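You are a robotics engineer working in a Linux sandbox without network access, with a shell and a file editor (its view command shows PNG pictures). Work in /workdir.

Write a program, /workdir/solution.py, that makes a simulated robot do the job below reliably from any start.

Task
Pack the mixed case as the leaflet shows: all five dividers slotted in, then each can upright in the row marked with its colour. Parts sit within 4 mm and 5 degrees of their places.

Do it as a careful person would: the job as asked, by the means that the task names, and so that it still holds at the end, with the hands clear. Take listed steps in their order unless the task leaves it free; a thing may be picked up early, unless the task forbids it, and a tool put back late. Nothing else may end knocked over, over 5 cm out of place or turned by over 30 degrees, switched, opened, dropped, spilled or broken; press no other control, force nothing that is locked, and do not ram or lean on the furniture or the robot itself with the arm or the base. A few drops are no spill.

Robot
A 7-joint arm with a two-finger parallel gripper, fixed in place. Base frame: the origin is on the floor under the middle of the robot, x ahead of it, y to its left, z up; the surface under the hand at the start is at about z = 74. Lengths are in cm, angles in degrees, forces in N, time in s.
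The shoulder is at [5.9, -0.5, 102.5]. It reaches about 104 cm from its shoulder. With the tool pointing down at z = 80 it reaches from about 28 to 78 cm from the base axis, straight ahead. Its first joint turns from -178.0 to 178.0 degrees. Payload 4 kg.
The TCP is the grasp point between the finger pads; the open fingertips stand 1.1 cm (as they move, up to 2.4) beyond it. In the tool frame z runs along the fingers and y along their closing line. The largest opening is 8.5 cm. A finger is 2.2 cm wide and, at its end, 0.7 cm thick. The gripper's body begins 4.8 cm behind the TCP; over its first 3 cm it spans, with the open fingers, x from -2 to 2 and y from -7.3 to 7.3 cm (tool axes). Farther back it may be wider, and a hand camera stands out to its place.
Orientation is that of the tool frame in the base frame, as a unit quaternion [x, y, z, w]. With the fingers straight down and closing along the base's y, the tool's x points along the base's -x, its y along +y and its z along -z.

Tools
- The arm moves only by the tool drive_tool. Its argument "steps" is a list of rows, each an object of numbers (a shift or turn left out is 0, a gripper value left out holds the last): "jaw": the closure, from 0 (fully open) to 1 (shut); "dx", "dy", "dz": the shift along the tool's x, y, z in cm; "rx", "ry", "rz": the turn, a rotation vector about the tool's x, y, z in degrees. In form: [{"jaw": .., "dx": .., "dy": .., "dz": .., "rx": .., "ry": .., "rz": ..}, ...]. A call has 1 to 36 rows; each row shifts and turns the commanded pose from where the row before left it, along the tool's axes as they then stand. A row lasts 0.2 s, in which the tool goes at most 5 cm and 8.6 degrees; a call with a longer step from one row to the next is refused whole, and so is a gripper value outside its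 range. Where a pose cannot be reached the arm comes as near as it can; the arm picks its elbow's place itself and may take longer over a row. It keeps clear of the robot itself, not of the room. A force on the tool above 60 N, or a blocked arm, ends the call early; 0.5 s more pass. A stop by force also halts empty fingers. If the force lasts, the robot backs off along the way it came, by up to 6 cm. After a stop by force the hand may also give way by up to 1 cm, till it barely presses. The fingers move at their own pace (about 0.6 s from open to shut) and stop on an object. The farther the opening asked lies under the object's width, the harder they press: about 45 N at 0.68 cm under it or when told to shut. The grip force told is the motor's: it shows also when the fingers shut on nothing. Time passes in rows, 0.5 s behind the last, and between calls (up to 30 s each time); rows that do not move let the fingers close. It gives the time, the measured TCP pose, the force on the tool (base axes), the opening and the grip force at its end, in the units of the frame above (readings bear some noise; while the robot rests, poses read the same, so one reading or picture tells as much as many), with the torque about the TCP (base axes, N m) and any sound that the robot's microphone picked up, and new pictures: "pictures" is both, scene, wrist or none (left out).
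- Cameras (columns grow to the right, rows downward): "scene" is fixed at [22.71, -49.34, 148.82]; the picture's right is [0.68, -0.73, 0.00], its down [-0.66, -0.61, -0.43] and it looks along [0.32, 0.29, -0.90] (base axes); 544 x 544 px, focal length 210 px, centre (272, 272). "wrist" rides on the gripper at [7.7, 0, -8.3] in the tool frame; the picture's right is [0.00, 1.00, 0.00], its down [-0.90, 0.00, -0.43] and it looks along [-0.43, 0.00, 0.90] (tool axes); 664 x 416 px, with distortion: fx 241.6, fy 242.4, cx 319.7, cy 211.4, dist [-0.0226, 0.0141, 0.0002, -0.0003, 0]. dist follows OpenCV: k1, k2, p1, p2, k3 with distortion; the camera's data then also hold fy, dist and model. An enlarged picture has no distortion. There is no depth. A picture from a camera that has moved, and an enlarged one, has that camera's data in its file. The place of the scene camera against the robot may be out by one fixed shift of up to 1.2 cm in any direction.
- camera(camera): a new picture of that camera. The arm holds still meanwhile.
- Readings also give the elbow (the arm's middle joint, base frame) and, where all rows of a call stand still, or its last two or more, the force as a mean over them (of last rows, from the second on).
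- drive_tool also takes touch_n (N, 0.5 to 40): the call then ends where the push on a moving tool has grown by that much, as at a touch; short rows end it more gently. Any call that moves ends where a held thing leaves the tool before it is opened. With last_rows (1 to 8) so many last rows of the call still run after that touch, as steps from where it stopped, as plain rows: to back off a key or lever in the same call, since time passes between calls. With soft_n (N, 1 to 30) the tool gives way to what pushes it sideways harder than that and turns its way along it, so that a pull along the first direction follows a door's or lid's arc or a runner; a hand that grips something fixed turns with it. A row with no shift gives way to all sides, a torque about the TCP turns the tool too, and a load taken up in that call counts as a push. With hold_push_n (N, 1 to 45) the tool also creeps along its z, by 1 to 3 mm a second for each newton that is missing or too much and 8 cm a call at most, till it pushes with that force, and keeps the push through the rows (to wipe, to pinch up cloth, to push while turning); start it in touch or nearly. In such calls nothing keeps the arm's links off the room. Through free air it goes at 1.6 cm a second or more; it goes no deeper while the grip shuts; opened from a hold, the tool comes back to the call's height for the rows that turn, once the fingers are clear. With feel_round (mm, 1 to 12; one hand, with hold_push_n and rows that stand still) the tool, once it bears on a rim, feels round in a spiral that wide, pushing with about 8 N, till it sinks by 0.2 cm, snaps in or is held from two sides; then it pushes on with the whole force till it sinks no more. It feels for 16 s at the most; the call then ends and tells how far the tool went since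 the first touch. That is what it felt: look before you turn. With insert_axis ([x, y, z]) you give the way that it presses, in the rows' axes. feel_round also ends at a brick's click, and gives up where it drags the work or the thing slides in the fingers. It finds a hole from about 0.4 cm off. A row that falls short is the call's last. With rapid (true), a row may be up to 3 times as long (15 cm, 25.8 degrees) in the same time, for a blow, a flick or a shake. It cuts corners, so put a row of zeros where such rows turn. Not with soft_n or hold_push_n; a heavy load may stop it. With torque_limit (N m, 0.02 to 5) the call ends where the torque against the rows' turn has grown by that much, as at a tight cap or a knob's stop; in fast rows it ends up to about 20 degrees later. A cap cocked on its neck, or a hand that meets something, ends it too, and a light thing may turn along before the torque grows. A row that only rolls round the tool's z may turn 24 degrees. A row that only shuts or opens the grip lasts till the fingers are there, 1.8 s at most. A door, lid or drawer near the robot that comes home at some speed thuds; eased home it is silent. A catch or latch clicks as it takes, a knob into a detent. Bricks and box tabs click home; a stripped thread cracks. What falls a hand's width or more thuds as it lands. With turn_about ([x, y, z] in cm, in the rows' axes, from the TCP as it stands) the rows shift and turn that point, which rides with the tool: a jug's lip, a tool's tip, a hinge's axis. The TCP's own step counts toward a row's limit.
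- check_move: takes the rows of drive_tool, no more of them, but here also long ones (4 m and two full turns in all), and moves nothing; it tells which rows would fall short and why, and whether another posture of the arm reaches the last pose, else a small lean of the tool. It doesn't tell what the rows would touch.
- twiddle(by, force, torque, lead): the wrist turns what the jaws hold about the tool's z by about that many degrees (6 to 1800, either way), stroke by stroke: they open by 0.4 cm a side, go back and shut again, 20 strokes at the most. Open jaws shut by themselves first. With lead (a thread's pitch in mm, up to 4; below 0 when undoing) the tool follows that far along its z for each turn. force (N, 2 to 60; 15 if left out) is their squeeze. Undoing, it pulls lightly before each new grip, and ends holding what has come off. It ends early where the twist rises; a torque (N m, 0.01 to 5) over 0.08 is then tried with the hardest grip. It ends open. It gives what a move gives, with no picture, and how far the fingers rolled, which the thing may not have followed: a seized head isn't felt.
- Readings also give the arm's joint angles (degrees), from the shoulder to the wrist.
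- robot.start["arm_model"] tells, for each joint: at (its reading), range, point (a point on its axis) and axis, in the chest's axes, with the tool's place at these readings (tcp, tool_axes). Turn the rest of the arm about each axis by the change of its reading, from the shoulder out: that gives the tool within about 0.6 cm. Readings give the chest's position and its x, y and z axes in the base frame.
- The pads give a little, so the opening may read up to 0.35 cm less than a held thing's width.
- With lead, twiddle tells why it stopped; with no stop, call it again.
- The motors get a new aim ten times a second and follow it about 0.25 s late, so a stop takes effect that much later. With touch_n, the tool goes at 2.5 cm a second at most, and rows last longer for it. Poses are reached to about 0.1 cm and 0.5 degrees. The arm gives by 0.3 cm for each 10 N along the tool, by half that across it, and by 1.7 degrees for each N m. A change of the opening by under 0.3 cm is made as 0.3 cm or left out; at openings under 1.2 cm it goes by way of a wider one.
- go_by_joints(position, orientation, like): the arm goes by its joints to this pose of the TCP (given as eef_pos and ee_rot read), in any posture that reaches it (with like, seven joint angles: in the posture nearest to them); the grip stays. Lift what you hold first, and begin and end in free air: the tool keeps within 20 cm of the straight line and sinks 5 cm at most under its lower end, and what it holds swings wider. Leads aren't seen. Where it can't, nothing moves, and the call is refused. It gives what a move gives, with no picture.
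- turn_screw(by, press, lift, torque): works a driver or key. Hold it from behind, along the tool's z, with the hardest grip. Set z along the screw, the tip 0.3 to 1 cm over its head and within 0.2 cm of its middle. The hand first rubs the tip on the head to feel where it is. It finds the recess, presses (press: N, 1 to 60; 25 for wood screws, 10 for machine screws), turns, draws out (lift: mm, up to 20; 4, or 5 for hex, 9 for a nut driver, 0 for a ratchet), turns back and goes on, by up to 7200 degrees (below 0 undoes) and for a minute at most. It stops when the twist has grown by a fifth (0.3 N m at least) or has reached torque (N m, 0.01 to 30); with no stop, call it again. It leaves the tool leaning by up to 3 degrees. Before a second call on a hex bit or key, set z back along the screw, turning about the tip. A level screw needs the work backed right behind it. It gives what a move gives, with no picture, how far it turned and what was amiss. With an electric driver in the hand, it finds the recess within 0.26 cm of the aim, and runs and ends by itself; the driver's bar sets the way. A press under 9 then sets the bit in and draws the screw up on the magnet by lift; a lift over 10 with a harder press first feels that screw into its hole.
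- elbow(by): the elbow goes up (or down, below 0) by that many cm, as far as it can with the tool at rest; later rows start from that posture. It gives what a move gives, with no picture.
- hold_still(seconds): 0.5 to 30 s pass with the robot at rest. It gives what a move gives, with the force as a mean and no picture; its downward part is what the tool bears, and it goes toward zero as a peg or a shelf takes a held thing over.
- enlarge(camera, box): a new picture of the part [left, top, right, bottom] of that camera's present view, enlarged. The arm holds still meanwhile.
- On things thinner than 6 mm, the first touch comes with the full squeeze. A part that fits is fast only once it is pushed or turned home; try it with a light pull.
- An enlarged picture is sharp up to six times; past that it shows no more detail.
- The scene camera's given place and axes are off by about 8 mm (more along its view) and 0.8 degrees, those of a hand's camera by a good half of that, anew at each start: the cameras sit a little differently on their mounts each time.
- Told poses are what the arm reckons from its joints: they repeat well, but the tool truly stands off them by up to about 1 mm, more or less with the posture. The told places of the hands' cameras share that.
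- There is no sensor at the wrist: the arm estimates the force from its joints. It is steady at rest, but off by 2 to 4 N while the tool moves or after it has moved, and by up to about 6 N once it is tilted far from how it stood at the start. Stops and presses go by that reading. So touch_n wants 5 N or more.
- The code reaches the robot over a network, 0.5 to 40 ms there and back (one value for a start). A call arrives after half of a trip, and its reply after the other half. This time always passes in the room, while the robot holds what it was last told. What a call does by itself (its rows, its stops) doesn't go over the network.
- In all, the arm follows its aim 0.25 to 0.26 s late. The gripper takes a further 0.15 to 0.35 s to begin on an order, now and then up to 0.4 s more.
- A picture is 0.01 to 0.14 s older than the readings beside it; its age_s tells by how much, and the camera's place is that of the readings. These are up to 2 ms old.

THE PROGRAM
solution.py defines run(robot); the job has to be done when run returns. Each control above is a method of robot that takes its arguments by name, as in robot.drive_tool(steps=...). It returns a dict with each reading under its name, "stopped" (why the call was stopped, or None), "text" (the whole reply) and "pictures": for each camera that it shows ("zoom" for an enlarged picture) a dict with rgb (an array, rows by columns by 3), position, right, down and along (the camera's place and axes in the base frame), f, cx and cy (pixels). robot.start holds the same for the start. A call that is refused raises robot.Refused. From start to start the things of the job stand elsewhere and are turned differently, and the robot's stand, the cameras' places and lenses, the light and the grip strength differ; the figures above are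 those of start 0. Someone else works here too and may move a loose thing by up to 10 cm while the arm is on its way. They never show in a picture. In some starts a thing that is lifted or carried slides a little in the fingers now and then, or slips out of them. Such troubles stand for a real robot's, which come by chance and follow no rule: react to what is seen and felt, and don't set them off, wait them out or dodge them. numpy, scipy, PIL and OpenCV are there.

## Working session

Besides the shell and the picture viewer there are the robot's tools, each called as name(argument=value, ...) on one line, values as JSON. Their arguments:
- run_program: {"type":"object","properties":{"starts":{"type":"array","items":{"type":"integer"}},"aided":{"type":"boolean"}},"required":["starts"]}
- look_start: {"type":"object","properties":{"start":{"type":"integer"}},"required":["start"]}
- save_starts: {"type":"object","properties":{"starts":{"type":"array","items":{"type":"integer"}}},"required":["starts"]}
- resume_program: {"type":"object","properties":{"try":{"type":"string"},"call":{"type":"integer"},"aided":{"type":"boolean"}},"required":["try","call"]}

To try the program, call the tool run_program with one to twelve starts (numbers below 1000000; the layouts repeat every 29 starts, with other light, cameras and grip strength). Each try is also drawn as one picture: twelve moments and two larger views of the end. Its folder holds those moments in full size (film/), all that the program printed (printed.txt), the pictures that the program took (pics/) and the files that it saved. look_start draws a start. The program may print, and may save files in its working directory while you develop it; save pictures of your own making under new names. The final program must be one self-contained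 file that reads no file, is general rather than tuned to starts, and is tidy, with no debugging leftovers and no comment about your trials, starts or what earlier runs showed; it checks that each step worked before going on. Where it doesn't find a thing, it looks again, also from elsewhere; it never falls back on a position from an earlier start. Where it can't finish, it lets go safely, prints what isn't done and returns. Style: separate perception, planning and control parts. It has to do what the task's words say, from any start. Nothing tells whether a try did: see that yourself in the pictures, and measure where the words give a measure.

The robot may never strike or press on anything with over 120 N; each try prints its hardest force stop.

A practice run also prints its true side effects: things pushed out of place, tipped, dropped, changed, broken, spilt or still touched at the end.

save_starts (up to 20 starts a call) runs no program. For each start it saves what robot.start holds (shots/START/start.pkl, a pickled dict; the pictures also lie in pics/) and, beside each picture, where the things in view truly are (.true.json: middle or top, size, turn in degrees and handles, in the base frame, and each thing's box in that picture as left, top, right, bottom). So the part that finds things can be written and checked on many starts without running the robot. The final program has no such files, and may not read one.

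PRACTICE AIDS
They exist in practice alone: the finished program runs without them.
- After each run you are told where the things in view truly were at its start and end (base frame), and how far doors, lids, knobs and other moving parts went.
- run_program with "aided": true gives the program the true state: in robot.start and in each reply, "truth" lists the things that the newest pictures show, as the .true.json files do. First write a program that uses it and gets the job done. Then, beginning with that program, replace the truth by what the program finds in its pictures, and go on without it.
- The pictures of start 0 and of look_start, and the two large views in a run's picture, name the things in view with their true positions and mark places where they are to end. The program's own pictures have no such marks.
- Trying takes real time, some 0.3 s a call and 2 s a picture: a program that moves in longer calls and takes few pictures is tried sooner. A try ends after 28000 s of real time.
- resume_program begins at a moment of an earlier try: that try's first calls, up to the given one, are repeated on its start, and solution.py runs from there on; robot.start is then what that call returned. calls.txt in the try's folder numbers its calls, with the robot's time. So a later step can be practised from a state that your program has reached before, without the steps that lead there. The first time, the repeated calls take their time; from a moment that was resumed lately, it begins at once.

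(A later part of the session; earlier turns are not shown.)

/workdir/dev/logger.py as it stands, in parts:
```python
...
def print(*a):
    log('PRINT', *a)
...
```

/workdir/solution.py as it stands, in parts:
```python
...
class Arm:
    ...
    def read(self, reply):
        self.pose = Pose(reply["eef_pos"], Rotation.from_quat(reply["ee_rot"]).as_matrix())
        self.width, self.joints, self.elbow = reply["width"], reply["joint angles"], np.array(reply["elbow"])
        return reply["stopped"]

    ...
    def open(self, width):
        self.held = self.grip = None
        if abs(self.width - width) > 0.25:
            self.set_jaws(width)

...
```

View /tmp/ends.png

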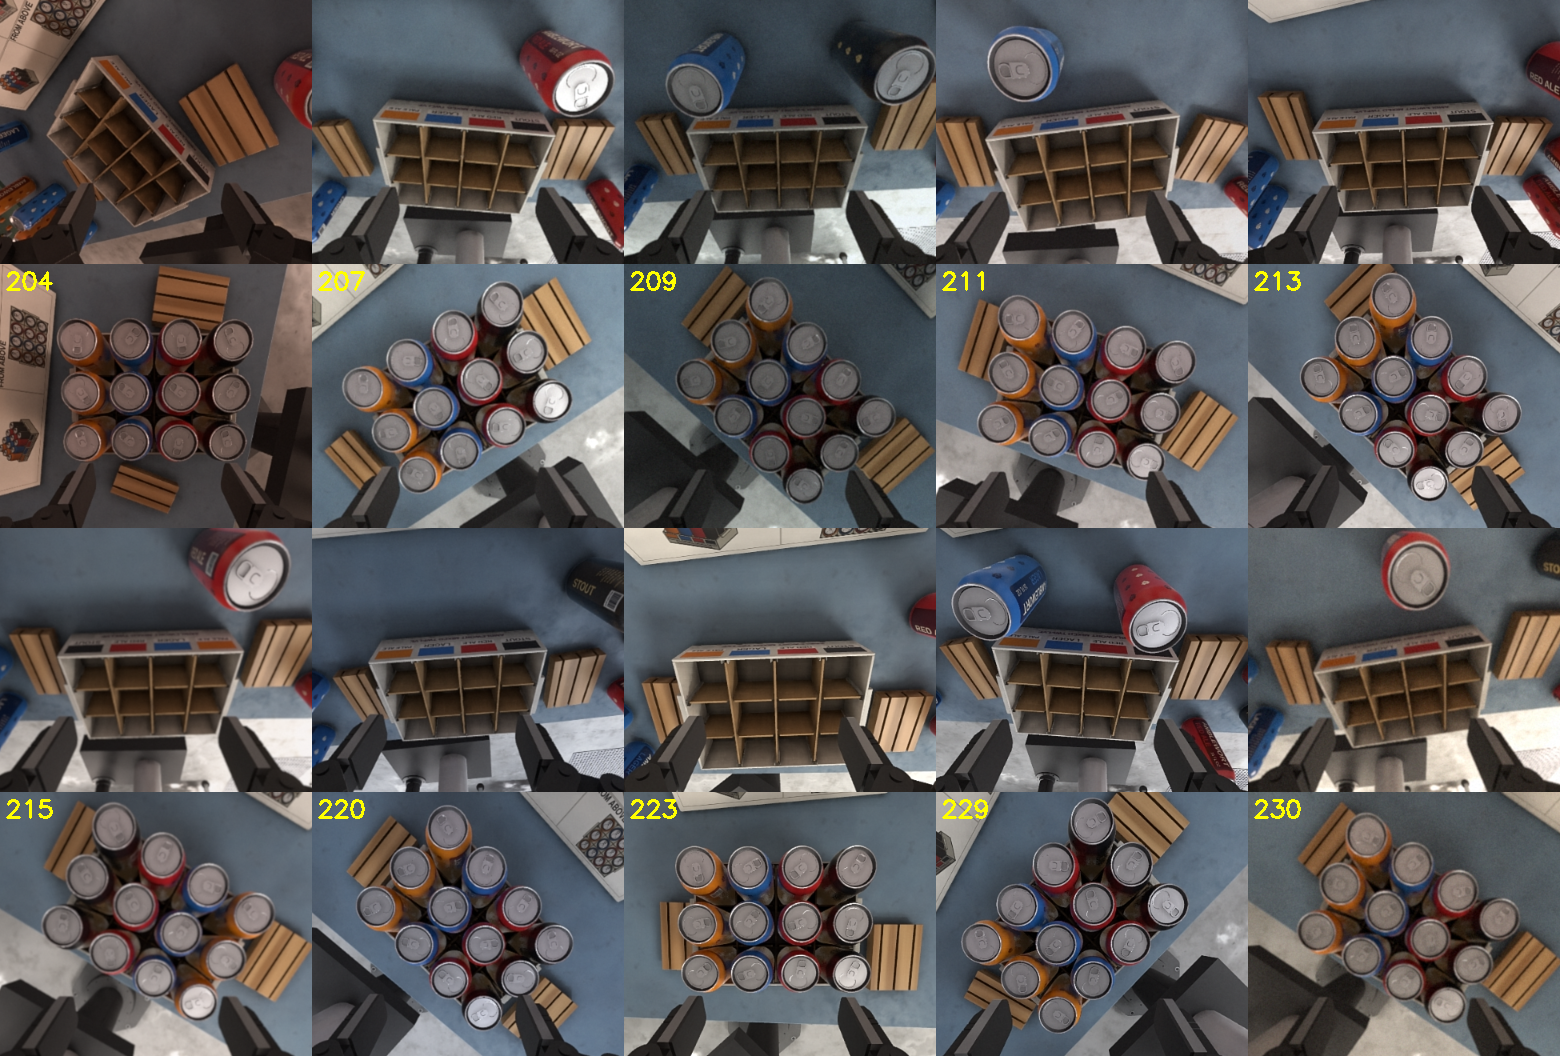

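```bash
cd /workdir && cmp solution.py dev/solution_040.py && echo identical && python3 -c "import ast;t=ast.parse(open('solution.py').read());print('parses; run defined:', any(getattr(n,'name',None)=='run' for n in t.body))" && wc -l solution.py && grep -nE "open\(|pickle|truth|imwrite|np\.load|np\.save" solution.py || true
```

```text
identical
parses; run defined: True
2461 solution.py
1910:    def open(self, width):
1952:        arm.open(MAX_OPENING)
2376:        arm.open(grip.opening)
2396:            arm.open(grip.opening)
2440:        self.arm.open(self.arm.grip.release)
```

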